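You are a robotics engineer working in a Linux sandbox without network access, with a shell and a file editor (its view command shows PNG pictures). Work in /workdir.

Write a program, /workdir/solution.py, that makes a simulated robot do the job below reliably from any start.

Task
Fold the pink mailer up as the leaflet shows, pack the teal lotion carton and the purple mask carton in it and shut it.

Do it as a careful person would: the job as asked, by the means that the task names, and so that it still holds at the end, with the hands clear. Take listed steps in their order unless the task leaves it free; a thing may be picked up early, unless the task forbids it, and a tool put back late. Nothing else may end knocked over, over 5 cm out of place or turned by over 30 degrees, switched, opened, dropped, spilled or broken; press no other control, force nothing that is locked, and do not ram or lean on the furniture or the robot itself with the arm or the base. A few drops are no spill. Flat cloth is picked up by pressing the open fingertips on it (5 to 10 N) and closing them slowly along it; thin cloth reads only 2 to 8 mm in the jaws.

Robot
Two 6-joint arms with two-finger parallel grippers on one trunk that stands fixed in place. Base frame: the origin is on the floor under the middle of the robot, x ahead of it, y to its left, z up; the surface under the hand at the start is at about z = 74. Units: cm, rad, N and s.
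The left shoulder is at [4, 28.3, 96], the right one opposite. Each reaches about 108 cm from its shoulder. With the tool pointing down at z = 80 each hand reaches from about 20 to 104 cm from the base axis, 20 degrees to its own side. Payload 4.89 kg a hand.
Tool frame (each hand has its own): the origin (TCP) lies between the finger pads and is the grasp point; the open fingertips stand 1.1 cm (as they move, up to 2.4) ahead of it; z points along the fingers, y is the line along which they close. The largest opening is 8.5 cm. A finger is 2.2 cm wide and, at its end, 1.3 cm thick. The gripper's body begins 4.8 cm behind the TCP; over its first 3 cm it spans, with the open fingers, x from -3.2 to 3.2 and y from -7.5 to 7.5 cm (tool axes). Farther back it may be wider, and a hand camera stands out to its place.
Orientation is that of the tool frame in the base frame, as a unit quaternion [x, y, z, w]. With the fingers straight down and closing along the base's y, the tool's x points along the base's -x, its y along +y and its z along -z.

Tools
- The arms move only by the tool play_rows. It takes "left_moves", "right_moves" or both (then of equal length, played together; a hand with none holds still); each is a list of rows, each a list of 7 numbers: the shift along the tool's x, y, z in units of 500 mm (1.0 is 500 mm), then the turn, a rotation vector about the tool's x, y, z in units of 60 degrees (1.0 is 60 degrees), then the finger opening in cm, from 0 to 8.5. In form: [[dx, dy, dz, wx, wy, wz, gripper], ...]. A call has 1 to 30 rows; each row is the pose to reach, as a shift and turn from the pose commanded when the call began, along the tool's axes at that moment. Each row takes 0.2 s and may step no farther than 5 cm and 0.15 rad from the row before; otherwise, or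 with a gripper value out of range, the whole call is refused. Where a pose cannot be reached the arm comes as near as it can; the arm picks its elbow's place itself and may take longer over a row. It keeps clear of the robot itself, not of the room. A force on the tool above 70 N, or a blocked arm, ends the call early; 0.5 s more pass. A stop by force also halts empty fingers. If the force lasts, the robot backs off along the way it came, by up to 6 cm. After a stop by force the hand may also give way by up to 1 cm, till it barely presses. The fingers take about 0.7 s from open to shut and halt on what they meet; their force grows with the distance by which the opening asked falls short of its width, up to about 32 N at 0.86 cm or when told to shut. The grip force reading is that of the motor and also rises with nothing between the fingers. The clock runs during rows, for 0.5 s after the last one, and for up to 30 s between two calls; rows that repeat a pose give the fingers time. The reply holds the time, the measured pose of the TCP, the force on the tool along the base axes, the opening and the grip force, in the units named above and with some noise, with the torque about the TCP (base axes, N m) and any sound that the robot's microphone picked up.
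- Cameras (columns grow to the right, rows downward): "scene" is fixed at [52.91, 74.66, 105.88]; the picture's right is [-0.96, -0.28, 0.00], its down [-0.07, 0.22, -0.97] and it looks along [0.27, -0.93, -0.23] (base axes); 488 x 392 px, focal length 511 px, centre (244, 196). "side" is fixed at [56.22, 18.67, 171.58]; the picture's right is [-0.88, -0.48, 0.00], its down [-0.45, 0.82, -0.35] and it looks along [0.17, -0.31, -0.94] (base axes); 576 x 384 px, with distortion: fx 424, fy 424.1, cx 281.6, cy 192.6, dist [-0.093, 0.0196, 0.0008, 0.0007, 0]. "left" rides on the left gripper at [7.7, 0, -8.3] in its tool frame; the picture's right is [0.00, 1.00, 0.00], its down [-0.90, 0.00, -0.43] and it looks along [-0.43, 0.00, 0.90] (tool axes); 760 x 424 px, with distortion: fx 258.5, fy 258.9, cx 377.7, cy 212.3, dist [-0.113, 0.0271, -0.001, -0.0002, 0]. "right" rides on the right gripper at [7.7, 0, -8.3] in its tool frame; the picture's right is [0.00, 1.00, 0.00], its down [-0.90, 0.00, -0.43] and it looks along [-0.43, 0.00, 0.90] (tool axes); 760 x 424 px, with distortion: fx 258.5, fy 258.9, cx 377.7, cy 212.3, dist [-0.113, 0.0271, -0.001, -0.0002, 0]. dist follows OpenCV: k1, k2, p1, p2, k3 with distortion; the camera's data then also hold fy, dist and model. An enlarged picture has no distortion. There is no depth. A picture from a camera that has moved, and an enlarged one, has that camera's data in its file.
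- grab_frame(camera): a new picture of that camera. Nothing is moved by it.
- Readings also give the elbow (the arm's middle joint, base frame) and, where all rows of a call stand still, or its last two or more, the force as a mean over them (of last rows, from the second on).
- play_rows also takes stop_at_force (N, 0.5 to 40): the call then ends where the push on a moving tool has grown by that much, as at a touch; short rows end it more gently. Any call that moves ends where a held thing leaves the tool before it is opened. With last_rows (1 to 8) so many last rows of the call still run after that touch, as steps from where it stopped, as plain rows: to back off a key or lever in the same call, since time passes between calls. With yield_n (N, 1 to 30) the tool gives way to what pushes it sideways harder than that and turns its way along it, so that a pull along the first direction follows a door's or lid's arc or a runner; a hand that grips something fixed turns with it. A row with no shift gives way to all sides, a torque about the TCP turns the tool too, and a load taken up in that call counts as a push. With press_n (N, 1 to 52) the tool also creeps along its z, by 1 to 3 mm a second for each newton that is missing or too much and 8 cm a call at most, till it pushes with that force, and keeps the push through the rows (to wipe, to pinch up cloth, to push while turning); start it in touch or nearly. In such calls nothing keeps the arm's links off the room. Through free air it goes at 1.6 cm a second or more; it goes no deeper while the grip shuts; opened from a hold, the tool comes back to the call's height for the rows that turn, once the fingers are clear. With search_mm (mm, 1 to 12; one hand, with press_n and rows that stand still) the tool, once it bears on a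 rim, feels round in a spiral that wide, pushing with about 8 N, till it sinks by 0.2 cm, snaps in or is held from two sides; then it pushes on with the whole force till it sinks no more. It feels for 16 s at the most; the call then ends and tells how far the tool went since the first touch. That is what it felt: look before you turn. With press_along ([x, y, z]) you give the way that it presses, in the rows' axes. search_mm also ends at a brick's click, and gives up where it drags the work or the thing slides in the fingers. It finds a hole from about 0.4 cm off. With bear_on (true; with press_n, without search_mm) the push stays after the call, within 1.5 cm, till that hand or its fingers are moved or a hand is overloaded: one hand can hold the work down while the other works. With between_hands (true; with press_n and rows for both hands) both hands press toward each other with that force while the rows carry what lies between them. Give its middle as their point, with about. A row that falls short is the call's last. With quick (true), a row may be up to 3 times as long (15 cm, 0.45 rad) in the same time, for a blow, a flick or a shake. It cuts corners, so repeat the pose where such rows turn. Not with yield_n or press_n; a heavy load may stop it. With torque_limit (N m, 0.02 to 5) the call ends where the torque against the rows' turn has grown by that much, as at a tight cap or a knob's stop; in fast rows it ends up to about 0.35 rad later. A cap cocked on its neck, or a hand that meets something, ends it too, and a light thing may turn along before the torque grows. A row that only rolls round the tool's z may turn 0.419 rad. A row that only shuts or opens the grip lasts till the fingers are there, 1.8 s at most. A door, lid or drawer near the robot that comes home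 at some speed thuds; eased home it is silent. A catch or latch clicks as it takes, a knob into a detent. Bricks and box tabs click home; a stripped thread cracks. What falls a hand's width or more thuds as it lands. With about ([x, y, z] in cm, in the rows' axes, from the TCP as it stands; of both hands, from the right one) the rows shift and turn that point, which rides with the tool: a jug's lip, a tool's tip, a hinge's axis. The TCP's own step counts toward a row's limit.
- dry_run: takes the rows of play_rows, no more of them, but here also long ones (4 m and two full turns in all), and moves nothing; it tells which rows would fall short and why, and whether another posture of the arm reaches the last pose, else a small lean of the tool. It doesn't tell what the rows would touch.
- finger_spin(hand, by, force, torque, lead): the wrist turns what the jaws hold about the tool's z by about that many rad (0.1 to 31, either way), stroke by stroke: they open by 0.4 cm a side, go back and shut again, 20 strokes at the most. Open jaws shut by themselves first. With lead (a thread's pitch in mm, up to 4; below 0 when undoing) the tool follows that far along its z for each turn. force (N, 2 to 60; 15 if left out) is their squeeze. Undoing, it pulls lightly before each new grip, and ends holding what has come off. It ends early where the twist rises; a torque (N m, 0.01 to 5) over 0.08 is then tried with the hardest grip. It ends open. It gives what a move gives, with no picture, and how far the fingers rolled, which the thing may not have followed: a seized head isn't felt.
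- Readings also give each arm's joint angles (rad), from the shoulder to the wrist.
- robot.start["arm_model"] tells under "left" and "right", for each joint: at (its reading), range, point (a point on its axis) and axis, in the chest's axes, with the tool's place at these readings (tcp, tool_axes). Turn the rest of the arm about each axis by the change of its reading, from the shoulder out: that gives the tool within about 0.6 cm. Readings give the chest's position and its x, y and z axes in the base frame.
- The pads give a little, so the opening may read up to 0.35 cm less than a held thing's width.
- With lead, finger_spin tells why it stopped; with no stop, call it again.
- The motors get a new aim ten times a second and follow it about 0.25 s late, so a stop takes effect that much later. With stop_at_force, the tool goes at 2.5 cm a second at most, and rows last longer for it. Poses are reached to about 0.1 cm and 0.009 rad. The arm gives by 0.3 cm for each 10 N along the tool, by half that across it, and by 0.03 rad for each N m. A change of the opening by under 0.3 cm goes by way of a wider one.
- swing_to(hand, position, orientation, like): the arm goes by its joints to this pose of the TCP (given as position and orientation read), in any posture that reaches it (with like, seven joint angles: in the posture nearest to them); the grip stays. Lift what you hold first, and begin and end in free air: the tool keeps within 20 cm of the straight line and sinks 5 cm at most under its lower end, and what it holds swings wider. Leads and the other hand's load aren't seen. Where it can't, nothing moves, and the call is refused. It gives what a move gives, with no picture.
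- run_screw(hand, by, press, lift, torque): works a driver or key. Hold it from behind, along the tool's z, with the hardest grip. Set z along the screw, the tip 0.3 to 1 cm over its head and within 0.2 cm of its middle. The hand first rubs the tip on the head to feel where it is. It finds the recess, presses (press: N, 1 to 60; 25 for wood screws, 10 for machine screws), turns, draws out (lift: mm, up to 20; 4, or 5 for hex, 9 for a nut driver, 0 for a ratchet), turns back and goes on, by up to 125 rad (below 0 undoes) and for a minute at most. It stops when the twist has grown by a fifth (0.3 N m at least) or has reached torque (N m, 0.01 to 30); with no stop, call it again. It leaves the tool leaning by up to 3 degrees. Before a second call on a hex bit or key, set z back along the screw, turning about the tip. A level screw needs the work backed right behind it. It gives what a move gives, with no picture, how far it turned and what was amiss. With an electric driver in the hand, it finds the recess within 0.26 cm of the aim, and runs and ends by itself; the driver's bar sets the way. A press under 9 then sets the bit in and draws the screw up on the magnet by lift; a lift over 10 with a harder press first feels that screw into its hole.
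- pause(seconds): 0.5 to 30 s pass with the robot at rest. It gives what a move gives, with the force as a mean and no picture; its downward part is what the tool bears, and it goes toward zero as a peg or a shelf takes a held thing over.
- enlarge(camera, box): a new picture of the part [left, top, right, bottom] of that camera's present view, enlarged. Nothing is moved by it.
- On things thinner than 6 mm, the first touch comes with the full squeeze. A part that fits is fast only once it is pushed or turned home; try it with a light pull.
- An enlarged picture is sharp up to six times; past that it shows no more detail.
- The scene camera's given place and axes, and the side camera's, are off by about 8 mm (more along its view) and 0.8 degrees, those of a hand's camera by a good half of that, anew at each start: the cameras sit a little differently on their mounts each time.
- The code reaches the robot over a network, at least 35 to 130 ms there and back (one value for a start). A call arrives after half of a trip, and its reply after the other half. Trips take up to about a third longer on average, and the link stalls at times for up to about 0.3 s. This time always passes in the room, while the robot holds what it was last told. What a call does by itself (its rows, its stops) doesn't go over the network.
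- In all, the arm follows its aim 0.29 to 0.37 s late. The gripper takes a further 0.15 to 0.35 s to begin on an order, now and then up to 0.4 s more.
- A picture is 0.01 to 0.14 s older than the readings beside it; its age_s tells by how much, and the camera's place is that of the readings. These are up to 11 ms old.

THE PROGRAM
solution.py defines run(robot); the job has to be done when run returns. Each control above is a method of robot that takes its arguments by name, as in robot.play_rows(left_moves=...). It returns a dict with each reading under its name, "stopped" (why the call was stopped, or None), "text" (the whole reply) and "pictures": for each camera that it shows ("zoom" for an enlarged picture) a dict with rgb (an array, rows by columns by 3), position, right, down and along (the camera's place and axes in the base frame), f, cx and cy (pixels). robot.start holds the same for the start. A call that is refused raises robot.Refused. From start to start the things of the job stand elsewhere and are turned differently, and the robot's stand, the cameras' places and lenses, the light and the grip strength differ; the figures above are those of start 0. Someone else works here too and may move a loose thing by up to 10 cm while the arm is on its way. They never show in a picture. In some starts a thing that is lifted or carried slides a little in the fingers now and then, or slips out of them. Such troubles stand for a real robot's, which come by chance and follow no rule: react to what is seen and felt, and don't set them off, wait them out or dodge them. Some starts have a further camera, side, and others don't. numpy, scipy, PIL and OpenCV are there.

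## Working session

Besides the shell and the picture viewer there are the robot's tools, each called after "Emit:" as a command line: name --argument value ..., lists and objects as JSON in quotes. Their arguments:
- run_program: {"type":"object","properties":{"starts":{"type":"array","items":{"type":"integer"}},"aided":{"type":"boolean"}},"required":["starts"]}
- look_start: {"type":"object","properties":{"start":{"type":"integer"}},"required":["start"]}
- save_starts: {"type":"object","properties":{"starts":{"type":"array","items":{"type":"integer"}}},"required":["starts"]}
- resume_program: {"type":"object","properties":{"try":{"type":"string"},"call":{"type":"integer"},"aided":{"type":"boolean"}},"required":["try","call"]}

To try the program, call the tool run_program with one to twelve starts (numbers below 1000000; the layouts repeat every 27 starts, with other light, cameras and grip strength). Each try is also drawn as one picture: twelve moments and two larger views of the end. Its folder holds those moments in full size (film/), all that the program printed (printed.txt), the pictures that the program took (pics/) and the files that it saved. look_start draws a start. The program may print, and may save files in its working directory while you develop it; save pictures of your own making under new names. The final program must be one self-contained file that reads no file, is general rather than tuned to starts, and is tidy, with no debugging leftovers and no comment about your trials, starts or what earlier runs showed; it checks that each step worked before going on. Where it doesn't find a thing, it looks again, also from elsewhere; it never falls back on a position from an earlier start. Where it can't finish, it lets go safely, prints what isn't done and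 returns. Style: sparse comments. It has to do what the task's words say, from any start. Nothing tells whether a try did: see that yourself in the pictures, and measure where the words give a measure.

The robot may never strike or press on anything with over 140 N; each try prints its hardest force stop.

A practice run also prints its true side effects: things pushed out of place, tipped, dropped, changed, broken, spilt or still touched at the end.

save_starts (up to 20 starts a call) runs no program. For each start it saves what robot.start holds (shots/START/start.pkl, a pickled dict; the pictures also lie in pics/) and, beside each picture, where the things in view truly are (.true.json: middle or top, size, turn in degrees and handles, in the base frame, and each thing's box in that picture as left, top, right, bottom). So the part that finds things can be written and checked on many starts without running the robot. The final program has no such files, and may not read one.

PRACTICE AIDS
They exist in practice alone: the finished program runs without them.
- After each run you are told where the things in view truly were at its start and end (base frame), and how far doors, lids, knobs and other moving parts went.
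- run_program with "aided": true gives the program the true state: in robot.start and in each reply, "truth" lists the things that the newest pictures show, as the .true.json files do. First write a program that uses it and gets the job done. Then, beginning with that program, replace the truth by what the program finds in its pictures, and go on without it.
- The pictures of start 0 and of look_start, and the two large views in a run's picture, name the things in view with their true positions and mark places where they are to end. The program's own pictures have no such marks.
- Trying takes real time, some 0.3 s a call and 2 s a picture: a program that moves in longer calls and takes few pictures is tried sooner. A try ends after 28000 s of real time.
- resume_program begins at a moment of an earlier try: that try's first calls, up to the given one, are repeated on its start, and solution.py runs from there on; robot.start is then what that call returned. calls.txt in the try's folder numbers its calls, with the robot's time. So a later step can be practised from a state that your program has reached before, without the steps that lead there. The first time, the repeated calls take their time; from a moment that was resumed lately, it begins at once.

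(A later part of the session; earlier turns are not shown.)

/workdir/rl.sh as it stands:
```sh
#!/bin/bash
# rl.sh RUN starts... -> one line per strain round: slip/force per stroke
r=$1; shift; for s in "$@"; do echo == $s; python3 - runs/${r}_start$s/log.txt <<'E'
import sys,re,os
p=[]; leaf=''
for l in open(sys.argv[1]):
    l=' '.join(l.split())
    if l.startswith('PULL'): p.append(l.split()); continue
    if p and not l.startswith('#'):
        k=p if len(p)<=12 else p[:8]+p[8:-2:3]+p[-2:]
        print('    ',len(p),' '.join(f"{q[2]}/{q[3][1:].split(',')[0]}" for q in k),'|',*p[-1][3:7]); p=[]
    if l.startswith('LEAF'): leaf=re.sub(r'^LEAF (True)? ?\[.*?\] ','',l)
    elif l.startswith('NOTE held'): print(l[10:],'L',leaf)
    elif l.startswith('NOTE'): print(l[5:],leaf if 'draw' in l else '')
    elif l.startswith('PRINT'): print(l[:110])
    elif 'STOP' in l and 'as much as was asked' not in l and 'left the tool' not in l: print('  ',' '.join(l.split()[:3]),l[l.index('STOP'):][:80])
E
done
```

```bash
cd /workdir && awk '/NOTE soft/{f=1} f{print; n++} n>62{exit}' runs/070_start114/log.txt | cut -c1-240
```

```text
  NOTE soft
#49 dry reach_board:1072 right_moves every row is in reach
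#50 t89 meet_board:1081 r[84.8 -8.  78.5] lF[ 0. -1.  7.]g0.30 rF[-0. -0. -0.]g8.54 | [61.6, -6.0, 74.1] -107 t0 F=99 B=1 lw=-1   
#51 t90 meet_board:1082 r[85.3 -8.  78.3] lF[-1. -1.  9.]g0.30 rF[ 1. -1. -1.]g8.54 | [61.6, -6.0, 74.2] -107 t0 F=99 lw=-2   STOP stopped in row 3 (right hand): the force on the tool changed by as much as was asked; the 
#52 t92 strain:1103 l[57.4 -3.5 77.2] lF[ 0. -1. -0.]g0.30 rF[-1. -0. -0.]g8.54 | [61.6, -6.0, 74.3] -106 t1 F=98 B=1 lw=-2   
#53 t93 strain:1110 l[56.5 -3.2 77.3] r[84.9 -7.9 78.5] lF[11.  2.  0.]g1.03 rF[-11.  -1.   4.]g8.63 | [61.3, -3.7, 74.4] -87 t2 F=96 B=2 T=2   
  PULL -8 -8:0.7 P11,11,-3,4 g1.03 M0.3 A4,0 
#54 t95 strain:1110 l[56.4 -3.1 77.3] r[85.  -7.9 78.6] lF[9. 2. 1.]g1.03 rF[-10.  -2.   6.]g8.56 | [61.1, -2.7, 74.3] -87 t1 F=97 B=1 T=2   
  PULL -9 -9:0.8 P9,9,-3,6 g1.03 M0.3 A4,1 
#55 t96 strain:1110 l[56.4 -3.2 77.3] r[85.  -8.  78.7] lF[10.  2.  1.]g1.11 rF[-10.  -2.   9.]g8.54 | [61.1, -1.7, 74.3] -87 t1 F=97 T=3   
  PULL -17 -17:0.8 P10,9,-4,9 g1.11 M0.3 A4,1 
#56 t98 strain:1110 l[56.4 -3.2 77.4] r[85.  -8.  78.7] lF[9. 2. 3.]g1.05 rF[-10.  -2.   8.]g8.54 | [61.0, -1.1, 74.2] -86 t0 F=97 T=2   
  PULL -19 -19:0.8 P9,9,-3,8 g1.05 M0.2 A3,3 
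#57 t99 strain:1110 l[56.4 -3.2 77.4] r[85.  -8.  78.6] lF[7. 2. 4.]g0.98 rF[-7. -2.  5.]g8.58 | [61.0, -0.8, 74.2] -88 t0 F=98 T=3   
  PULL -11 -11:1.0 P7,7,-3,5 g0.98 M0.3 A3,4 
#58 t101 strain:1110 l[56.4 -3.2 77.4] r[85.  -8.  78.6] lF[7. 1. 4.]g0.89 rF[-7. -1.  5.]g8.64 | [61.1, -0.8, 74.2] -90 t0 F=98 T=2   
  PULL -6 -6:1.0 P7,6,-3,5 g0.89 M0.3 A2,4 
#59 t102 strain:1110 l[56.5 -3.2 77.3] r[85.  -8.  78.6] lF[11.  2.  2.]g0.84 rF[-11.  -1.   5.]g8.56 | [61.3, -0.7, 74.2] -91 t1 F=97 T=3   
  PULL -14 -14:0.8 P10,10,-3,5 g0.84 M0.4 A3,2 
#60 t104 strain:1110 l[56.5 -3.2 77.3] r[84.9 -7.9 78.7] lF[11.  2.  2.]g0.92 rF[-11.  -2.   7.]g8.53 | [61.2, -0.5, 74.2] -90 t1 F=98 T=3   
  PULL -19 -19:0.8 P10,10,-3,7 g0.92 M0.4 A4,2 
#61 t106 strain:1110 l[56.4 -3.2 77.3] r[85.  -7.9 78.7] lF[8. 1. 2.]g0.91 rF[-8. -2.  7.]g8.60 | [61.2, -0.4, 74.2] -90 t1 F=98 T=3   
  PULL -11 -11:0.9 P8,8,-3,7 g0.91 M0.4 A2,2 
#62 t108 strain:1110 l[56.4 -3.2 77.2] r[85.  -8.  78.6] lF[7. 1. 2.]g0.93 rF[-8. -1.  6.]g8.63 | [61.2, -0.4, 74.2] -91 t0 F=98 T=2   
  PULL -6 -6:0.9 P8,7,-3,6 g0.93 M0.1 A2,2 
#63 t109 strain:1110 l[56.5 -3.2 77.2] r[85.  -7.9 78.6] lF[11.  2.  1.]g0.87 rF[-11.  -1.   6.]g8.57 | [61.3, -0.4, 74.2] -91 t1 F=98 T=3   
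  PULL -14 -14:0.7 P11,10,-3,6 g0.87 M0.4 A3,1 
#64 t111 strain:1110 l[56.5 -3.2 77.3] r[84.9 -7.9 78.7] lF[11.  2.  1.]g0.83 rF[-11.  -1.   7.]g8.51 | [61.3, -0.2, 74.2] -90 t1 F=97 T=3   
  PULL -19 -19:0.8 P10,10,-3,7 g0.83 M0.4 A4,1 
#65 t112 strain:1129 l[56.9 -3.3 77.2] r[85.  -7.9 78.6] lF[8. 1. 0.]g0.86 rF[-9. -3.  8.]g8.56 | [61.7, -0.3, 74.2] -91 t0 F=98 T=3   
#66 t114 leave_board:1089 r[84.1 -7.8 85.3] lF[-0.  2.  1.]g0.41 rF[0. 1. 1.]g8.53 | [61.9, -1.4, 74.2] -103 t0 F=99   
#67 t116 watch:1058 r[ 72.  -21.2  92.8] lF[-0.  0.  1.]g0.33 rF[-1. -0.  0.]g8.53 | [62.0, -1.5, 74.2] -105 t0 F=99   
  SEE True n1 q[0.79] 0.1s [62.21 -1.21] -105.7 F=100 
   TRUE [62.0, -1.6, 74.2] -105 t0 F=99 T=1
  LEAF True [0.85] [84.19 -3.03] -101.0  [2.2 4.9]
  NOTE held left t 116 [56. -3.] [ 3.5 -0.1] skew 5 [-2. 27.] str 30
  NOTE lever
#69 dry reach_board:1072 right_moves every row is in reach
#70 t118 meet_board:1081 r[ 79.7 -21.8  79.5] lF[0. 1. 1.]g0.33 rF[ 1. -0. -1.]g0.01 | [62.1, -1.5, 74.2] -106 t0 F=99 L=1   
#71 t120 meet_board:1082 r[ 80.3 -21.9  79.5] lF[-1. -0.  0.]g0.33 rF[ 0. -1. -1.]g0.01 | [62.2, -1.5, 74.2] -106 t1 F=98 B=1 L=1   STOP stopped in row 4 (right hand): the force on the tool changed by as much as was asked; the 
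#72 t122 strain:1103 l[56.9 -3.4 76.7] lF[-0. -1. 17.]g0.33 rF[-1. -0.  0.]g0.01 | [62.4, -1.6, 74.1] -106 t0 F=98   
#73 t123 strain:1110 l[57.1 -3.6 76.7] r[ 81.3 -22.6  79.9] lF[-0. -0. 25.]g0.33 rF[-7.  2.  7.]g0.01 | [62.6, -1.8, 74.2] -106 t0 F=98 L=1 ro=1   
  PULL 0 0:0.9 P7,-0,-2,7 g0.33 M-0.1 A-0,25 
#74 t125 strain:1110 l[57.3 -3.7 76.8] r[ 82.3 -23.2  79.9] lF[ 2.  1. 28.]g0.33 rF[-6.  3.  6.]g0.01 | [62.8, -1.9, 74.2] -106 t0 F=97 T=1   STOP stopped in row 4 (left hand): the force on the tool passed its limit at 73 N (the readings
  PULL 0 0:2.1 P7,1,-0,6 g0.33 M-0.1 A2,28 stopped in row 4 (left hand): the force on the tool passed its limit at 73 N (the readings are from after the stop); the commanded pose is now the measured one
#75 t126 strain:1129 l[57.  -3.4 76.8] r[ 81.9 -22.9  80. ] lF[ 5. -3.  5.]g0.38 rF[-4.  2.  3.]g0.01 | [62.4, -1.6, 74.2] -106 t0 F=99 T=1   
#76 t128 leave_board:1089 r[ 80.9 -22.8  86.9] lF[ 2.  1. 17.]g0.32 rF[ 0. -1. -0.]g0.01 | [62.3, -1.7, 74.1] -107 t0 F=100   
#77 t130 watch:1058 r[ 67.8 -19.1  92.9] lF[-0.  0. 13.]g0.32 rF[-0.  0.  0.]g8.51 | [62.2, -1.7, 74.1] -107 t0 F=100   
  SEE True n1 q[0.78] 0.1s [62.40 -1.33] -107.0 F=100 
   TRUE [62.2, -1.7, 74.1] -107 t0 F=100 T=1
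  LEAF True [0.91] [84.67 -3.65] -99.1  [2.4 4.6]
  NOTE held left t 130 [56. -3.] [ 3.6 -0.2] skew 8 [-1.9 27.5] str 30
#79 t132 retake_wall:1032 l[55.5 -3.  76.9] lF[0. 0. 0.]g8.04 rF[-0.  0. -0.]g8.51 | [62.5, -2.2, 74.2] -102 t0 F=57   
#80 t135 retake_wall:1033 l[57.9  1.  76.7] lF[1. 0. 3.]g0.40 rF[ 0.  0. -0.]g8.51 | [62.3, -2.4, 74.1] -104 t0 F=90   
#81 t136 pinch:1392 l[57.8  1.  76.7] lF[0. 2. 7.]g0.34 rF[ 0.  0. -0.]g8.51 | [62.2, -2.5, 74.1] -106 t0 F=90   
#82 t138 seat:1038 l[58.3  0.7 76.7] lF[ 1. -1.  8.]g0.34 rF[-0.  0.  0.]g8.51 | [62.2, -2.6, 74.2] -107 t0 F=99   
  NOTE regrip
  NOTE hard
#83 dry reach_board:1072 right_moves every row is in reach
#84 t140 meet_board:1081 r[83.2 -6.1 78.5] lF[3. 1. 8.]g0.34 rF[-1.  1.  2.]g8.51 | [62.3, -2.6, 74.1] -107 t0 F=99   
#85 t141 meet_board:1082 r[83.2 -6.1 78.4] lF[2. 0. 1.]g0.28 rF[-0.  1.  1.]g8.51 | [62.3, -2.6, 74.2] -107 t0 F=99   STOP stopped in row 2 (right hand): the force on the tool changed by as much as was asked; the 
#86 t143 strain:1103 l[58.7  0.7 76.7] lF[ 4.  2. 21.]g0.33 rF[1. 0. 0.]g8.51 | [62.7, -2.6, 74.2] -106 t0 F=99 L=1   
#87 t145 strain:1110 l[59.   0.6 76.7] r[84.4 -6.6 78.8] lF[ 6.  1. 35.]g0.33 rF[-10.   0.  10.]g8.65 | [63.0, -2.5, 74.1] -106 t0 F=98   
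```

```bash
cd /workdir && cat st.sh; grep -n "STEP\|click\|PRINT" runs/070_start131/log.txt | cut -c1-200 | head -40; sed -n '/    def roll_side/,/    def fold_wing/p' dev/job.py
```

```text
#!/bin/bash
# st.sh run step [n] [keep-regex-of-angles] -> that step's log
sed -n "/=== step $2 /,/=== step $(($2+1)) /p" /workdir/runs/$1/log.txt | sed -E "s/ (${4:-(r|l)(fe|be|o|t|i)})=[-0-9]+//g; s/([0-9])\. /\1 /g; s/\.\]/]/g; s/ +/ /g; s/-0([] ])/0\1/g" | cut -c1-${W:-190} | sed -n "${3:-1,24}p"
441:#343 t721 roll_side:1579 l[61.7 10.5 78.9] lF[-6.  3. 28.]g0.98 rF[ 1.  2. 15.]g0.24 | [62.5, 2.0, 74.1] -91 t0 F=86 B=84 rfe=73 lfe=90 rbe=89 lbe=90 lo=90 lt=80 li=100 lw=1  click 
507:#406 t849 roll_side:1579 r[62.1 -6.2 78.8] lF[ 1.  5. 14.]g0.32 rF[ -7. -11.  28.]g0.96 | [62.8, 2.3, 74.1] -90 t0 F=87 rfe=90 lfe=89 rbe=90 lbe=89 ro=90 lo=90 rt=80 lt=90 ri=100 li=90  click 
640:PRINT The mailer is folded, packed and shut.
    def roll_side(self, frame):
        """Raise the side wall, roll its inner wall over and press the tab into its slot."""
        arms, hand, holder = self.arms, HAND[frame.side], HAND[-frame.side]

        def lead(x, z, lean, grip):
            """Pose with the tip of the finger nearer the box at (x, z)."""
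            R = rotv(np.cross(UP, frame.dir(1, 0, 0)) * np.radians(lean)) @ frame.tool(-90, 10)
            return tip(frame.at(x, -.6, z) + frame.dir(cos(lean), 0, -sin(lean)) * (grip / 2 + .375), R, grip)

        def raising(angle):
            lean, grip = np.interp(angle, [20, 90], [45, 28]), np.interp(angle, [45, 90], [0, 5.5])
            return lead(8.82 + 10.2 * cos(angle) + .5 * sin(angle), 10.2 * sin(angle) - .3 * cos(angle) - .3, lean, grip)

        def tucking(angle):
            lean, first = np.interp(angle, [0, 90, 135, 170], [28, 22, 12, 0]), min(angle, 90)
            gap = .12 + .375 * abs(cos(angle + lean))
            x = 8.82 - .68 * sin(first) - 4.1 * sin(angle) + gap * cos(angle)
            z = 6.22 + .68 * cos(first) + 4.1 * cos(angle) + gap * sin(angle)
            return lead(x, z + np.interp(angle, [150, 180], [-.3, .5]), lean, 5.5 if angle < 70 else min(5.5, (9.05 - x) / cos(lean) - .375))

        def lift():
            """Tilt the box so that a finger gets under the flat wall, and stand the wall up."""
            level = (*arms.pose(holder), SHUT)
            pivot = frame.at(-8.9 if self.mailer.get(holder + ' outer') else -21.5, 0, 0)
            tilt = np.degrees(5.6 / np.linalg.norm(frame.at(21.6, 0, 0) - pivot))
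            half, full = (swung(level, pivot, np.cross(frame.dir(1, 0, 0), UP), a) for a in (tilt / 2, tilt))
            under = lead(19.4, 2.1, 45, SHUT)
            outside = shifted(under, frame.dir(5.5, 0, 0))
            arms.go(hand, shifted(outside, 8 * UP), outside)
            arms.go(holder, half, full, step=.6, settle=1)
            arms.go(hand, under, step=1.5)
            arms.go(holder, half, level, step=.6)
            arms.bear(holder, 16)
            arms.go(hand, *[raising(a) for a in range(20, 91, 10)], step=1.2)

        outer, parts = self.mailer.get(hand + ' outer', 0), ((15, 30, 45), (60, 75, 90), (105, 120, 135))
        if outer > 25 and self.mailer[hand + ' top'] > 20:
            astride, parts = lead(4.5 + 6.1 * cos(outer), 4.5 + 6.1 * sin(outer), 45, 8), ((75, 90), parts[-1])
            arms.go(hand, shifted(astride, frame.dir(5, 0, 5)), astride, step=2)
        else:
            lift()
        for part in parts:
            arms.go(hand, *[tucking(a) for a in part], step=.5, settle=2)
        for rise in (0, .7, 1.4):
            for part in ((145, 155), (165, 172), (180,)):
                arms.go(hand, *[shifted(tucking(a), rise * UP) for a in part], step=.5, settle=2)
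            if arms.grip(hand, .4) < 1.4:
                break
            arms.go(hand, *[shifted(tucking(a), (rise + .7) * UP) for a in (165, 150, 135)], step=.5, settle=2)
        else:
            raise Trouble('the inner wall has not rolled in')
        arms.shift(hand, -1.5 * UP, step=.3, settle=2)
        arms.grip(hand, 3)
        arms.shift(hand, 6.5 * UP, step=2)

    def press_home(self, frame):
        arms, hand = self.arms, HAND[frame.side]
        pose = tip(frame.at(8.45, -.6, 6.4), frame.tool(-90, 10))
        arms.go(hand, shifted(pose, 2 * UP), settle=3)
        arms.go(hand, shifted(pose, -.85 * UP), step=.4, settle=3)
        arms.go(hand, shifted(pose, 1 * UP), shifted(pose, 7 * UP), step=1.5)

    def lock_side(self, side):
        def roll():
            frame = self.hold_front(side)
            if self.mailer.get(HAND[side] + ' outer', 0) < 25:
                if not self.mailer.get(HAND[-side] + ' outer'):
                    self.right_back_wall(frame)
                self.nudge_ears(frame)
            self.roll_side(frame)
            self.let_go(HAND[-side])
            self.press_home(frame)

        def locked():
            others = [(0, 0, 0), (40, 0, 0), (15, 70, 0), (52, 52, 45), (75, 50, 50)]
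            self.locate(on_side(side, ROLLED), *[on_side(side, dict(zip(ROLLED, angles))) for angles in others])
            return self.mailer[HAND[side] + ' inner'] == ROLLED['inner'] and self.mailer[HAND[side] + ' outer'] > 85

        self.persist(f'lock the {HAND[side]} side wall', roll, locked)

    def fold_wing(self, frame):
```

```bash
cd /workdir && grep -n "=== step\|PRINT" runs/070_start148/log.txt | cut -c1-160; sed -n '/=== step 3 /,$p' runs/070_start148/log.txt | cut -c1-210 | head -70
```

```text
1:=== step 0 find the things after call 0
9:=== step 1 fold the back wall up after call 9
934:=== step 2 fold the front wall up after call 587
959:=== step 3 fold the right ears in after call 610
988:=== step 4 fold the left ears in after call 637
=== step 3 fold the right ears in after call 610
#611 t1205 hold_front:1402 l[55.8  8.7 83. ] lF[ 0. -0. -1.]g4.44 rF[0. 1. 0.]g0.00 | [61.0, 2.3, 74.2] -92 t0 F=89 B=86 L=1 T=1 rfe=-17 lfe=-17 lbe=-10 lt=1   
#612 t1208 hold_front:1403 l[55.8  6.2 78.7] lF[-1. -1.  0.]g4.44 rF[ 0. -0. -0.]g0.00 | [61.0, 2.3, 74.2] -92 t0 F=89 B=86 L=1 rfe=-17 lfe=-17 rbe=-10 lbe=-10 lt=1   
#613 t1209 pinch:1392 l[55.8  6.2 78.7] lF[ 0.  0. -0.]g0.29 rF[0. 0. 0.]g0.00 | [61.0, 2.2, 74.2] -92 t0 F=87 B=85 rfe=-17 lfe=-17 rbe=-10 lbe=-10 lt=1   
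#614 t1211 hold_front:1405 l[55.8  6.2 78.6] lF[-3.  0. 13.]g0.29 rF[-0. -0.  0.]g0.00 | [61.0, 2.2, 74.2] -92 t0 F=87 B=85 rfe=-17 lfe=-17 rbe=-10 lbe=-10 lt=1   
  SEE True n1 q[0.95] 0.2s [60.94 2.26] -92.3 F=89 B=86 rfe=-2 lfe=-18 rbe=-8 lbe=-11 
   TRUE [61.0, 2.2, 74.2] -92 t0 F=87 B=85 T=1 rfe=-17 lfe=-17 rbe=-10 lbe=-10 rt=1 lt=1
#616 t1216 fold_ears:1483 r[ 70.6 -11.2  77.5] lF[-4. -0. 16.]g0.29 rF[-0.  0. -0.]g0.00 | [61.0, 2.2, 74.2] -92 t0 F=87 B=85 lfe=-17 rbe=-10 lbe=-10 rt=1 lt=1   
#617 t1220 fold_ears:1484 r[ 64.1 -12.1  77.7] lF[-4.  1. 13.]g0.31 rF[1. 0. 1.]g0.00 | [61.0, 2.2, 74.2] -93 t1 F=88 B=93 rfe=-17 lfe=-17 rbe=36 lbe=-10 rt=1   STOP stopped in row 15 (right hand): the force on
#618 t1221 fold_ears:1488 r[ 64.1 -14.4  77.6] lF[-3.  2. 15.]g0.30 rF[ 1. -0. -0.]g0.00 | [61.0, 2.2, 74.2] -92 t0 F=87 B=87 rfe=-17 lfe=-17 rbe=19 lbe=-10 rt=1 lt=1   
#619 t1223 fold_ears:1489 r[ 62.1 -14.3  84.7] lF[-3.  2. 16.]g0.30 rF[-0.  0. -1.]g0.00 | [61.0, 2.2, 74.2] -92 t0 F=87 B=86 rfe=-17 lfe=-17 rbe=19 lbe=-10 rt=1 lt=1   
#620 t1226 fold_ears:1483 r[ 70.8 -11.1  77.5] lF[-2. -0. 14.]g0.30 rF[1. 0. 1.]g0.00 | [61.1, 2.2, 74.2] -92 t0 F=87 B=86 lfe=-17 rbe=19 lbe=-10 rt=1 lt=1   
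#621 t1233 fold_ears:1484 r[62.3 -4.5 79. ] lF[-2. -0. 14.]g0.30 rF[-1. -0. -1.]g0.00 | [61.1, 2.3, 74.2] -92 t0 F=87 B=76 rfe=-17 lfe=-17 rbe=141 rt=1 lt=1   
#622 t1234 fold_ears:1484 r[62.7 -4.1 78.9] lF[-2.  1. 15.]g0.30 rF[-0. -1.  0.]g0.00 | [61.1, 2.3, 74.2] -92 t0 F=87 B=75 rfe=-17 lfe=-17 rbe=148 rt=1 lt=1   
#623 t1239 fold_ears:1486  lF[-1.  0. 13.]g0.30 rF[-0. -0.  0.]g0.00 | [61.1, 2.3, 74.2] -92 t0 F=87 B=74 rfe=-17 lfe=-17 rbe=148 rt=1 lt=1   
#624 t1243 fold_ears:1487 r[61.8 -9.4 78.1] lF[-2.  1. 15.]g0.30 rF[0. 0. 1.]g0.00 | [61.1, 2.3, 74.2] -92 t0 F=87 B=74 rfe=-17 lfe=-17 rbe=86 lbe=-10 rt=1 lt=1   
#625 t1244 fold_ears:1488 r[ 61.6 -11.7  78.2] lF[-2.  0. 14.]g0.30 rF[ 0.  0. -0.]g0.00 | [61.1, 2.3, 74.2] -92 t0 F=87 B=74 rfe=-17 lfe=-17 rbe=86 lbe=-10 rt=1 lt=1   
#626 t1245 fold_ears:1489 r[ 59.7 -11.7  85.1] lF[ 0.  1. 11.]g0.30 rF[0. 1. 0.]g0.00 | [61.1, 2.3, 74.2] -92 t0 F=87 B=74 rfe=-17 lfe=-17 rbe=86 lbe=-10 rt=1 lt=1   
#627 t1248 fold_ears:1483 r[49.9 -8.1 78.8] lF[ 1. -1. 13.]g0.30 rF[ 0. -0.  0.]g0.00 | [61.1, 2.3, 74.2] -92 t0 F=87 B=74 rfe=-17 lfe=-17 rbe=86 lbe=-10 rt=1 lt=1   
#628 t1255 fold_ears:1484 r[58.  -4.3 78.7] lF[-2.  2. 16.]g0.30 rF[ 1. -1. -0.]g0.00 | [61.1, 2.3, 74.2] -92 t0 F=87 B=74 rfe=159 lfe=-17 rbe=86 lbe=-10 rt=1 lt=1   
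#629 t1260 fold_ears:1486  lF[-1.  1. 14.]g0.30 rF[ 0. -0.  0.]g0.00 | [61.1, 2.3, 74.2] -92 t0 F=87 B=74 rfe=159 lfe=-17 rbe=86 lbe=-10 rt=1 lt=1   
#630 t1264 fold_ears:1487 r[58.  -8.5 78.8] lF[ 0.  2. 13.]g0.30 rF[ 0. -1. -0.]g0.00 | [61.1, 2.2, 74.2] -92 t0 F=87 B=74 rfe=81 lfe=-17 rbe=86 lbe=-10 rt=1 lt=1   
#631 t1264 fold_ears:1488 r[ 57.8 -10.   78.8] lF[ 1. -3. 11.]g0.32 rF[-0.  2.  5.]g0.00 | [61.2, 2.2, 74.2] -92 t0 F=87 B=74 rfe=60 lfe=-17 rbe=86 lbe=-10 rt=1 lt=1   
#632 t1266 fold_ears:1489 r[ 57.6 -12.1  85.6] lF[-1. -2. 15.]g0.29 rF[-0. -0. -1.]g0.00 | [61.1, 2.1, 74.2] -92 t0 F=87 B=74 rfe=75 lfe=-17 rbe=86 lbe=-10 rt=1 lt=1   
#633 t1268 let_go:1421 l[55.8  6.2 77.9] lF[-0. -0.  3.]g4.47 rF[ 0. -0. -0.]g0.00 | [61.1, 2.1, 74.1] -92 t0 F=87 B=74 rfe=75 lfe=-17 rbe=86 lbe=-10 rt=1 lt=1   
#634 t1269 let_go:1422 l[55.6 10.7 85.6] lF[-0.  0. -1.]g4.47 rF[ 0. -0. -1.]g0.00 | [61.1, 2.1, 74.1] -92 t0 F=87 rfe=75 lfe=-17 rbe=86 lbe=-10 rt=1 lt=1   
#635 t1273 stand_by:736 l[52.4 27.9 97.5] r[ 52.4 -23.8  98. ] lF[-0.  0.  0.]g0.00 rF[-0. -0.  0.]g0.00 | [61.1, 2.1, 74.1] -92 t0 rfe=75 lfe=-17 rbe=86 lbe=-10 rt=1 lt=1   
  SEE True n2 q[0.95, 0.92, 0.95, 0.92] 1.0s [61.20 2.22] -92.5 F=88 B=75 rfe=85 lfe=-19 rbe=87 lbe=-10 
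   TRUE [61.1, 2.1, 74.1] -92 t0 F=87 B=85 T=1 rfe=75 lfe=-17 rbe=86 lbe=-10 rt=1 lt=1
=== step 4 fold the left ears in after call 637
#638 t1278 hold_front:1402 r[55.3 -3.8 83.2] lF[-0.  0.  0.]g0.00 rF[-1.  0.  0.]g4.53 | [61.1, 2.1, 74.1] -92 t0 F=87 B=74 T=1 rfe=75 lfe=-17 rbe=86 rt=1   
#639 t1281 hold_front:1403 r[55.8 -1.3 78.8] lF[ 1.  0. -0.]g0.00 rF[-0.  0. -0.]g4.53 | [61.1, 2.1, 74.1] -92 t0 F=87 B=74 rfe=75 lfe=-17 rbe=86 lbe=-10 rt=1   
#640 t1283 pinch:1392 r[55.7 -1.4 78.8] lF[0. 0. 0.]g0.00 rF[0. 0. 0.]g0.28 | [61.2, 2.1, 74.2] -93 t0 F=87 B=74 rfe=75 lfe=-17 rbe=86 lbe=-10 rt=1   
#641 t1285 hold_front:1405 r[55.7 -1.4 78.8] lF[-0. -0. -0.]g0.00 rF[-3. -0. 13.]g0.28 | [61.3, 2.1, 74.2] -93 t0 F=87 B=74 rfe=75 lfe=-17 rbe=86 lbe=-10 rt=1   
  SEE True n1 q[0.97] 0.2s [61.48 2.08] -92.8 F=88 B=75 rfe=85 lfe=-19 rbe=90 lbe=-9 
   TRUE [61.3, 2.1, 74.2] -93 t0 F=87 B=74 T=1 rfe=75 lfe=-17 rbe=86 lbe=-10 rt=1 lt=1
#643 t1290 fold_ears:1483 l[72.5 14.4 77.4] lF[ 1.  0. -0.]g0.00 rF[-2. -0. 15.]g0.28 | [61.3, 2.1, 74.2] -93 t0 F=87 B=74 rfe=75 lfe=-17 rbe=86 lbe=-10 rt=1 lt=1   
#644 t1297 fold_ears:1484 l[63.4  8.7 78.6] lF[-0.  2.  1.]g0.00 rF[-1. -1. 12.]g0.31 | [61.3, 2.1, 74.1] -93 t0 F=87 B=77 rfe=75 lfe=-17 rbe=86 lbe=146 lt=1   
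#645 t1298 fold_ears:1484 l[63.8  8.3 78.6] lF[-1.  1.  0.]g0.00 rF[-2. -2. 12.]g0.31 | [61.4, 2.1, 74.1] -93 t0 F=87 B=75 rfe=75 lfe=-17 rbe=86 lbe=153 lt=1   
#646 t1304 fold_ears:1486  lF[-0.  0.  0.]g0.00 rF[-2. -1. 13.]g0.26 | [61.4, 2.1, 74.1] -93 t0 F=87 B=75 rfe=75 lfe=-17 rbe=86 lbe=153 lt=1   
```

```bash
cd /workdir && ./rl.sh 070 126 2>&1 | cut -c1-250 | head -70
```

```text
== 126
draw left inner 9.4 [0. 0.] [98.69 -3.14] -87.7 [14.3 2.4]
draw left inner -1.2 [0.01 0.01] [87.83 -2.76] -86.2 [14.1 2.4]
pinch [ 49.74 -12.04 74.12] -45 
left t 49 [ 2.7 -4. ] skew 18 21 L [88.12 -2.12] -87.1 [14.9 2.5]
     24 0:-0.0/16 0:0.0/20 0:-0.0/22 4:0.1/19 7:0.0/23 7:-0.0/22 2:0.2/17 -4:-0.2/27 0:0.1/17 4:0.4/16 2:0.3/25 0:0.2/21 7:0.6/18 2:0.4/24 -4:-0.0/27 | P27,25,-4,4 g0.32 M1.2 A3,-0
left t 102 [ 2.7 -4. ] skew 13 21 L [87.96 -1.37] -90.7 [14.7 3.5]
     24 0:-0.1/18 0:-0.1/21 0:-0.1/20 4:-0.0/20 7:-0.1/22 7:-0.1/21 2:0.1/18 -4:-0.2/25 0:0.1/18 4:0.0/20 2:0.2/20 0:0.2/21 7:0.6/18 2:0.4/26 -4:0.0/26 | P26,24,-1,6 g0.32 M1.2 A2,-0
left t 157 [ 2.7 -4.1] skew 11 27 L [87.85 0.25] -90.4 [14.7 3.8]
     24 0:0.1/15 0:0.1/26 0:0.1/27 4:0.1/26 7:0.1/27 7:0.2/26 2:0.4/24 -4:0.1/31 0:0.4/22 4:0.3/28 2:0.6/26 0:0.6/26 7:1.1/23 2:0.8/32 -4:0.5/32 | P32,30,-1,6 g0.32 M1.4 A2,-0
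left t 212 [ 2.7 -4.5] skew 10 33 L [88.00 1.72] -89.8 [14.6 3.9]
     24 0:-0.1/17 0:-0.1/30 0:-0.1/33 4:0.0/32 7:0.1/31 7:0.1/32 2:0.3/31 -4:0.1/36 0:0.4/29 4:0.4/33 2:0.7/30 0:0.8/31 7:1.4/28 2:1.2/36 -4:0.9/37 | P37,35,-1,6 g0.31 M1.6 A3,-0
left t 267 [ 2.8 -4.9] skew 7 39 L [88.96 2.87] -90.8 [14.6 3.5]
     24 0:-0.0/16 0:-0.1/30 0:0.0/36 4:-0.1/40 7:0.1/37 7:0.2/37 2:0.3/36 -4:0.2/40 0:0.4/36 4:0.5/39 2:0.8/34 0:0.8/40 7:0.9/38 2:1.1/36 -4:0.9/41 | P41,40,-0,4 g0.29 M1.6 A2,-0
left t 322 [ 2.9 -5.5] skew 8 45 L [89.69 2.90] -89.9 [14.8 3.2]
     24 0:0.0/16 0:-0.0/29 0:0.1/41 4:-0.1/47 7:0.1/42 7:0.1/44 2:0.3/42 -4:0.1/47 0:0.4/41 4:0.3/49 2:0.8/39 0:0.7/50 7:1.2/39 2:1.3/41 -4:1.1/48 | P48,41,-2,3 g0.30 M1.9 A2,-0
left t 377 [ 3. -6.5] skew 7 None L [90.75 3.88] -89.2 [14.7 2.9]
PRINT free the blank from the leaflet: a move was stopped: out of reach
draw left inner 1.3 [0.01 0.01] [90.46 3.68] -88.4 [14.6 3. ]
draw left inner -1.9 [0.02 0.03] [87.07 3.70] -88.2 [14.6 3. ]
pinch [ 49.11 -11.75 74.12] -20 
right t 439 [ 1.8 -3.8] skew 9 21 L [87.42 3.18] -86.5 [14.5 2.2]
     24 0:0.3/12 0:0.3/20 0:0.4/19 4:0.4/21 7:0.6/17 7:0.9/17 2:1.3/13 -4:1.1/23 0:1.4/17 4:1.6/18 2:1.6/23 0:1.6/23 7:1.9/20 2:1.7/24 -4:1.5/24 | P24,18,-0,4 g0.41 M1.1 A1,27
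right t 494 [ 1.5 -4.5] skew 5 21 L [88.01 4.31] -88.5 [14.5 2.7]
     24 0:0.8/3 0:0.9/14 0:0.9/20 4:1.0/20 7:1.8/8 7:1.8/19 2:1.8/22 -4:1.8/21 0:2.1/16 4:2.5/16 2:2.7/22 0:2.8/22 7:3.3/20 2:3.0/26 -4:2.9/24 | P24,3,-2,7 g0.31 M1.1 A0,-1
right t 555 [ 1.1 -4.7] skew 1 27 L [91.50 5.35] -90.7 [13.6 -0.3]
     24 0:-0.6/25 0:-0.7/29 0:-0.5/24 4:-0.7/31 7:-0.5/24 7:-0.6/29 2:-0.1/19 -4:0.1/23 0:-0.2/31 4:-0.1/28 2:0.2/19 0:0.2/27 7:-0.1/28 2:0.4/19 -4:0.5/24 | P24,4,4,7 g0.31 M0.5 A0,-1
right t 611 [ 1.2 -8. ] skew 1 33 L [91.66 5.28] -90.7 [14.5 2.8]
     24 0:-0.6/25 0:-0.7/35 0:-0.7/32 4:-0.6/32 7:-0.5/31 7:-0.6/34 2:-0.3/29 -4:-0.0/28 0:-0.1/34 4:-0.2/38 2:0.3/26 0:0.3/32 7:0.2/31 2:0.6/26 -4:0.6/33 | P33,4,4,8 g0.33 M0.7 A0,-0
right t 668 [ 1.2 -8.1] skew 1 39 L [91.97 5.38] -90.6 [14.6 2.6]
PRINT free the blank from the leaflet: the leaflet is out of reach
draw left inner 2.5 [0.02 0.03] [91.73 5.47] -90.5 [14.6 3. ]
draw left inner -2.0 [0.01 0.02] [87.37 5.31] -91.8 [18.6 3.2]
pinch [ 49.09 -11.47 74.12] -20 
right t 706 [ 0.6 -3.5] skew 1 21 L [87.46 5.22] -91.1 [14.5 2.6]
     24 0:0.4/10 0:0.5/18 0:0.5/20 4:0.6/19 7:0.4/24 7:0.6/19 2:1.0/13 -4:1.6/11 0:1.6/20 4:1.8/20 2:2.4/18 0:2.4/20 7:2.2/23 2:2.5/19 -4:2.5/21 | P21,1,1,5 g0.31 M0.6 A1,-1
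right t 765 [-0. -2.8] skew 0 21 L [89.12 6.22] -89.4 [18.8 -0.3]
     24 -0:-0.5/24 -0:-0.3/19 -0:-0.2/19 -4:-0.5/25 -7:-0.8/26 -7:-0.5/17 -2:-0.1/14 4:0.1/18 -0:-0.3/27 -4:-0.4/27 -2:0.1/13 -0:-0.0/18 -7:-0.4/23 -2:0.2/13 4:0.1/21 | P21,2,-4,4 g0.30 M-0.9 A-0,-0
right t 823 [-0. -6.4] skew -1 27 L [89.82 5.73] -91.5 [18.6 3.3]
     24 -0:-0.5/23 -0:-0.6/28 -0:-0.6/28 -4:-0.5/26 -7:-0.8/31 -7:-0.6/25 -2:-0.1/19 4:-0.1/26 -0:-0.4/31 -4:-0.3/27 -2:0.2/18 -0:0.0/23 -7:-0.3/31 -2:0.3/19 4:0.3/26 | P26,3,-4,4 g0.30 M-1.0 A-2,0
right t 882 [-0. -6.6] skew -3 33 L [90.72 5.06] -93.7 [18.6 3.3]
     24 -0:-0.5/24 -0:-0.8/37 -0:-0.6/31 -4:-0.6/32 -7:-0.8/36 -7:-0.6/31 -2:-0.0/23 4:-0.2/34 -0:-0.3/36 -4:-0.4/37 -2:0.4/21 -0:0.1/33 -7:-0.1/34 -2:0.8/21 4:0.6/35 | P35,3,-5,8 g0.30 M-1.1 A-0,-1
right t 939 [ 0.1 -7. ] skew -4 39 L [92.31 3.97] -97.0 [18.7 3.2]
     24 -0:-0.5/24 -0:-0.9/43 -0:-0.7/36 -4:-0.7/39 -7:-0.7/39 -7:-0.6/37 -2:0.1/28 4:-0.0/39 -0:-0.3/44 -4:-0.2/41 -2:0.5/26 -0:0.4/36 -7:-0.0/44 -2:0.9/28 4:0.7/42 | P42,5,-5,8 g0.30 M-1.1 A-0,-1
right t 995 [ 0.2 -7.4] skew -6 45 L [93.91 2.86] -100.3 [18.8 3. ]
   #641 t1044 tug:1202 STOP stopped in row 4 (left hand): the force on the tool passed its limit at 70 
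     24 -0:-0.6/25 -0:-0.9/44 -0:-0.8/43 -4:-0.8/45 -7:-0.8/44 -7:-0.5/41 -2:0.1/34 4:0.1/44 -0:-0.1/48 -4:0.1/44 -2:0.9/34 -0:0.8/46 -7:0.7/46 -2:1.5/36 4:1.2/50 | P50,5,-0,12 g0.31 M-0.2 A-0,1
right t 1049 [ 0.2 -8.8] skew -8 None L [96.51 1.34] -104.0 [18.9 2.9]
PRINT free the blank from the leaflet: a move was stopped: out of reach
draw left inner 3.1 [0.01 0.02] [96.24 1.41] -104.3 [18.8 3.7]
draw left inner -2.0 [0.03 0.01] [91.18 1.16] -105.9 [18.8 4.1]
pinch [ 48.89 -14.29 74.12] -20 
right t 1091 [ 1.4 -3.8] skew -13 21 L [91.59 1.25] -107.3 [18.9 4.2]
     24 -0:-0.1/18 -0:-0.1/21 -0:-0.2/23 -4:-0.2/21 -7:-0.1/20 -7:-0.2/22 -2:0.2/16 4:0.4/17 -0:0.3/21 -4:0.3/20 -2:0.9/16 -0:1.2/20 -7:1.1/23 -2:1.7/13 4:1.5/22 | P22,20,-1,5 g0.30 M-1.0 A2,1
right t 1149 [-1.5 -5.2] skew -17 21 L [93.20 -2.37] -112.7 [19.1 5.7]
     24 -0:0.5/8 -0:0.8/15 -0:1.1/15 -4:0.8/25 -7:0.4/28 -7:0.6/19 -2:1.2/12 4:2.0/6 -0:1.2/33 -4:0.9/29 -2:1.3/10 -0:1.7/15 -7:0.6/27 -2:1.2/11 4:2.0/7 | P7,4,-1,2 g0.31 M0.3 A-1,1
right t 1204 [-1.5 -5.4] skew -30 27 L [97.32 -2.34] -124.3 [19. 6.3]
     24 -0:0.1/14 -0:0.2/24 -0:0.3/26 -4:0.9/17 -7:0.8/28 -7:1.0/24 -2:1.3/22 4:1.4/24 -0:1.5/25 -4:2.1/17 -2:2.7/18 -0:2.8/27 -7:3.0/31 -2:3.5/29 4:4.1/18 | P18,19,3,5 g0.30 M-0.9 A0,2
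right t 1262 [-3.6 -6.7] skew -23 33 L [97.20 -8.61] -123.4 [19.5 5.9]
PRINT free the blank from the leaflet: the leaflet is out of reach
PRINT fold the back wall up: a move was stopped: out of reach
PRINT move the purple mask carton aside: the purple mask carton has moved
draw left inner -0.9 [0.03 0.01] [93.40 -5.54] -118.2 [20.2 5.5]
pinch [ 49.82 -12.71 74.12] -45 
```

```bash
cd /workdir && awk '/NOTE held right t 494/{f=1} /NOTE held right t 611/{print; exit} f{print}' runs/070_start126/log.txt | grep -v PULL | cut -c1-200 | awk 'NR<12 || NR%3==0 || /SEE|TRUE|LEAF|NOTE/'; cat geo.py | head -30
```

```text
  NOTE held right t 494 [ 1.5 -4.5] skew 5 21
#289 dry reach_board:1072 left_moves left hand would fall short: row 1, 2, 3 (row 1: joint 3 at its end (1 is at the shoulder); short by 7.2 cm and
#290 dry reach_board:1072 left_moves left hand would fall short: row 1, 2, 3 (row 1: joint 3 at its end (1 is at the shoulder); short by 4.0 cm and
#291 dry reach_board:1072 left_moves left hand would fall short: row 1, 2, 3 (row 1: joint 3 at its end (1 is at the shoulder); short by 1.5 cm and
#292 dry reach_board:1072 left_moves every row is in reach
#293 t498 meet_board:1081 l[ 86.9 -11.2  76.9] lF[-0.  0. -1.]g8.51 rF[-11.   4.  29.]g0.50 | [69.5, -11.8, 74.2] -3 t0 lt=-1   
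#294 t499 meet_board:1082 l[ 87.6 -11.2  76.8] lF[-0.  0. -1.]g8.51 rF[ 7. -3. 22.]g0.38 | [70.0, -11.8, 74.2] -2 t0 li=2   STOP stopped in row 4 (left hand): the force on the tool changed by as much 
#295 t502 tug:1202 l[ 88.5 -11.3  76.9] lF[-3.  0.  1.]g8.51 rF[-6.  3. 32.]g0.60 | [70.4, -11.9, 74.2] -2 t0 lt=-1   
#296 t503 tug:1202 l[ 88.9 -11.4  77. ] lF[-14.   0.   2.]g8.57 rF[ 6.  1. 30.]g0.51 | [70.7, -12.0, 74.2] -2 t0 lt=-1 li=1   
#297 t505 tug:1202 l[ 89.1 -11.5  77. ] lF[-20.   1.   3.]g8.57 rF[11.  0. 30.]g0.54 | [70.9, -12.0, 74.2] -2 t0 lt=-1   
#298 t507 tug:1202 l[ 89.2 -11.7  77. ] lF[-20.  -3.   2.]g8.66 rF[15. -1. 29.]g0.54 | [71.0, -11.9, 74.2] -1 t0 lt=-1 li=1   
#299 t508 tug:1202 l[ 89.3 -11.8  76.9] lF[-22.  -3.   3.]g8.62 rF[25. -5. 23.]g0.35 | [71.1, -11.8, 74.2] -1 t0 li=4   STOP stopped in row 3 (left hand): the held thing left the tool; the commanded p
#302 t514 tug:1202 l[ 90.1 -11.5  76.8] lF[-22.  -3.   2.]g8.62 rF[14.  3. 15.]g0.35 | [71.6, -11.8, 74.2] -1 t0 li=4   
#305 t520 tug:1202 l[ 90.3 -11.5  77. ] lF[-20.  -2.   4.]g8.68 rF[14. -1. 15.]g0.35 | [71.9, -11.8, 74.2] -1 t0 li=4   
#308 t525 tug:1202 l[ 91.  -11.5  77. ] lF[-19.  -2.   4.]g8.68 rF[12. -1. 16.]g0.42 | [72.0, -11.7, 74.2] -1 t0 li=4   
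#311 t531 tug:1202 l[ 90.8 -11.4  77. ] lF[-23.  -2.   6.]g8.68 rF[16.  0. 14.]g0.38 | [72.4, -11.6, 74.2] -2 t0 li=3   
#314 t535 tug:1202 l[ 91.2 -11.4  77.1] lF[-21.  -2.   7.]g8.65 rF[5. 2. 7.]g0.30 | [72.6, -11.6, 74.2] -1 t0 lt=2 li=2   
#317 t540 tug:1202 l[ 91.7 -11.4  77.1] lF[-19.  -0.   8.]g8.65 rF[ 6. -0.  9.]g0.30 | [72.7, -11.5, 74.2] -1 t0 lt=2 li=2   STOP stopped in row 3 (left hand): the held thing left the tool; the comman
#320 t544 tug:1202 l[ 91.7 -11.4  77.1] lF[-4. -0.  2.]g8.60 rF[1. 1. 0.]g0.30 | [72.7, -11.5, 74.2] -1 t0 lt=2 li=2   STOP stopped in row 3 (left hand): the held thing left the tool; the commanded po
#323 t550 tug:1208 l[ 90.4 -11.   76.7] lF[-2. -1.  1.]g8.54 rF[1. 1. 1.]g0.27 | [72.7, -11.4, 74.2] -1 t0 lt=2 li=2   STOP stopped in row 2 (left hand): the held thing left the tool; the commanded po
#326 t555 watch:1058 l[74.8  2.9 93. ] lF[-1.  0. -0.]g8.54 rF[ 0. -0.  0.]g0.27 | [72.7, -11.5, 74.2] -1 t0 lt=2 li=2 lw=1   
  SEE True n1 q[0.4] 0.1s [69.46 -11.17] -1.5  
   TRUE [72.7, -11.5, 74.2] -1 t0 lt=2 ri=2 li=2 lw=1
  LEAF True [0.78] [91.50 5.35] -90.7  [13.6 -0.3]
  NOTE held right t 555 [ 1.1 -4.7] skew 1 27
#329 dry reach_board:1072 left_moves left hand would fall short: row 1, 2, 3 (row 1: joint 3 at its end (1 is at the shoulder); short by 6.1 cm and
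#332 t559 meet_board:1081 l[ 89.8 -10.   76.9] lF[-0. -0.  0.]g8.54 rF[ 0. -1.  0.]g0.27 | [72.7, -11.5, 74.2] -1 t0 lt=2 li=2   
#335 t564 tug:1202 l[ 90.6 -10.4  76.9] lF[-29.   1.   3.]g8.59 rF[ 3.  0. -1.]g0.32 | [72.8, -11.5, 74.2] -1 t0 lt=1 li=2   
#338 t569 tug:1202 l[ 90.8 -10.8  77. ] lF[-24.  -2.   2.]g8.51 rF[ 3. -0. -1.]g0.32 | [72.8, -11.2, 74.2] -1 t0 lt=1 li=2   
#341 t575 tug:1202 l[ 91.  -10.2  77.1] lF[-23.   2.   6.]g8.66 rF[ 3.  1. -1.]g0.33 | [72.8, -11.4, 74.2] -1 t0 lt=1 li=2   
#344 t580 tug:1202 l[ 91.2 -10.6  77.1] lF[-30.  -0.   6.]g8.80 rF[ 4.  1. -1.]g0.33 | [72.8, -11.5, 74.2] -1 t0 lt=1 li=2   
#347 t586 tug:1202 l[ 91.2 -10.9  77.2] lF[-27.  -3.   7.]g8.57 rF[ 4.  0. -1.]g0.33 | [72.8, -11.3, 74.2] -1 t0 lt=1 li=2   
#350 t592 tug:1202 l[ 91.4 -10.5  77.2] lF[-29.  -1.   8.]g8.77 rF[ 4.  1. -1.]g0.29 | [72.9, -11.5, 74.2] -1 t0 lt=1 li=2   
#353 t597 tug:1202 l[ 91.4 -10.7  77.2] lF[-31.  -4.   6.]g8.73 rF[ 4.  1. -1.]g0.29 | [72.9, -11.5, 74.2] -1 t0 lt=1 li=2   
#356 t603 tug:1202 l[ 91.5 -10.4  77.2] lF[-19.  -0.   7.]g8.72 rF[ 3.  1. -1.]g0.29 | [72.9, -11.4, 74.2] -1 t0 lt=1 li=2   
#359 t607 tug:1208 l[ 90.8 -10.   76.9] lF[-1.  0.  0.]g8.58 rF[0. 0. 1.]g0.26 | [72.9, -11.5, 74.2] -1 t0 lt=2 li=2   
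  SEE True n1 q[0.4, 0.83] 0.2s [72.71 -11.33] -1.9  
   TRUE [72.9, -11.5, 74.2] -1 t0 lt=2 ri=2 li=2 lw=1
  LEAF True [0.87] [91.66 5.28] -90.7  [14.5  2.8]
  NOTE held right t 611 [ 1.2 -8. ] skew 1 33
import sys,re,numpy as np,cv2
exec(open('dev/core.py').read()+open('dev/see.py').read())
tiles=[]
for d in sys.argv[1:]:
    d,_,k=d.partition(':'); k=int(k or 0)
    st=[];m=None
    for l in open(f'runs/{d}/log.txt'):
        g=re.match(r'\s+SEE True n\d.*?s \[(\S+) (\S+)\] (\S+)',l) or re.match(r'\s+SURVEY \[.*?\] \[(\S+) (\S+)\] (\S+)',l)
        if g:m=dict(x=float(g[1]),y=float(g[2]),z=74.12,yaw=float(g[3]))
        g=re.match(r'\s+LEAF True \[.*?\] \[(\S+) (\S+)\] (\S+)',l)
        if g:
            lf=dict(x=float(g[1]),y=float(g[2]),z=74,yaw=float(g[3]))
            if m: st.append((m,lf))
    m,lf=st[min(k,len(st)-1)]
    im=np.full((330,420,3),255,np.uint8); P=place_of(lf); s=6
    px=lambda p:(int(210+s*p[0]),int(80-s*p[1]))
    cv2.rectangle(im,px((-21,0)),px((21,12)),(200,200,200),-1)
    C=MAILER.corners(m)
    for f,first in zip(MAILER.faces({}),MAILER.first):
        cv2.polylines(im,[np.array([px(P.local(c)) for c in C[first:first+len(f)]])],True,(180,0,200),1)
    cv2.putText(im,f'{d}:{k}',(3,322),0,.5,(0,0,0),1)
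    tiles.append(im)
while len(tiles)%3: tiles.append(tiles[0]*0)
cv2.imwrite('m.png',np.vstack([np.hstack(tiles[i:i+3]) for i in range(0,len(tiles),3)]))
```

```bash
cd /workdir && for d in runs/0{5[8-9],6[0-9],70}_start*; do n=${d##*start}; l=$((n%27)); case $l in 6|21|13) echo "$d L$l $(grep -c 'NOTE held' $d/log.txt 2>/dev/null) held; steps $(grep -c '=== step' $d/log.txt 2>/dev/null); $(tail -1 $d/printed.txt | cut -c1-70)";; esac; done 2>/dev/null
```

```text
runs/058_start13 L13 6 held; steps 2; the blank and the stand are not both seen
runs/059_start13 L13 8 held; steps 2; a move was stopped: out of reach
runs/060_start13 L13 10 held; steps 2; call limit
runs/060_start6 L6 2 held; steps 2; Stopped: the mailer is not found in the shape expected. Not done: fold
runs/061_start13 L13 9 held; steps 2; call limit
runs/061_start21 L21 2 held; steps 3; The mailer is folded, packed and shut.
runs/061_start6 L6 18 held; steps 2; call limit
runs/062_start13 L13 7 held; steps 2; call limit
runs/062_start6 L6 3 held; steps 2; Stopped: could not free the blank from the leaflet. Not done: fold the
runs/063_start13 L13 4 held; steps 2; Stopped: could not free the blank from the leaflet. Not done: fold the
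runs/063_start6 L6 4 held; steps 2; Stopped: could not free the blank from the leaflet. Not done: fold the
runs/065_start13 L13 4 held; steps 2; call limit
runs/066_start13 L13 3 held; steps 2; call limit
runs/066_start40 L13 3 held; steps 2; call limit
runs/067_start13 L13 4 held; steps 2; call limit
runs/067_start6 L6 9 held; steps 2; call limit
runs/068_start48 L21 2 held; steps 6; call limit
runs/068_start60 L6 2 held; steps 12; The mailer is folded, packed and shut.
runs/068_start67 L13 13 held; steps 2; call limit
runs/069_start102 L21 2 held; steps 12; Stopped: could not lock the left side wall. Not done: lock the left si
runs/069_start121 L13 13 held; steps 12; Stopped: the blank is stuck fast in the leaflet's stand. Not done: fol
runs/069_start75 L21 2 held; steps 12; Stopped: could not lock the left side wall. Not done: lock the left si
runs/069_start94 L13 10 held; steps 6; call limit
runs/070_start114 L6 7 held; steps 12; Stopped: the blank is stuck fast in the leaflet's stand. Not done: fol
runs/070_start121 L13 11 held; steps 12; Stopped: the blank is stuck fast in the leaflet's stand. Not done: fol
runs/070_start129 L21 4 held; steps 12; Stopped: could not free the blank from the leaflet. Not done: fold the
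runs/070_start148 L13 13 held; steps 5; call limit
runs/070_start156 L21 4 held; steps 12; Stopped: could not free the blank from the leaflet. Not done: fold the
```

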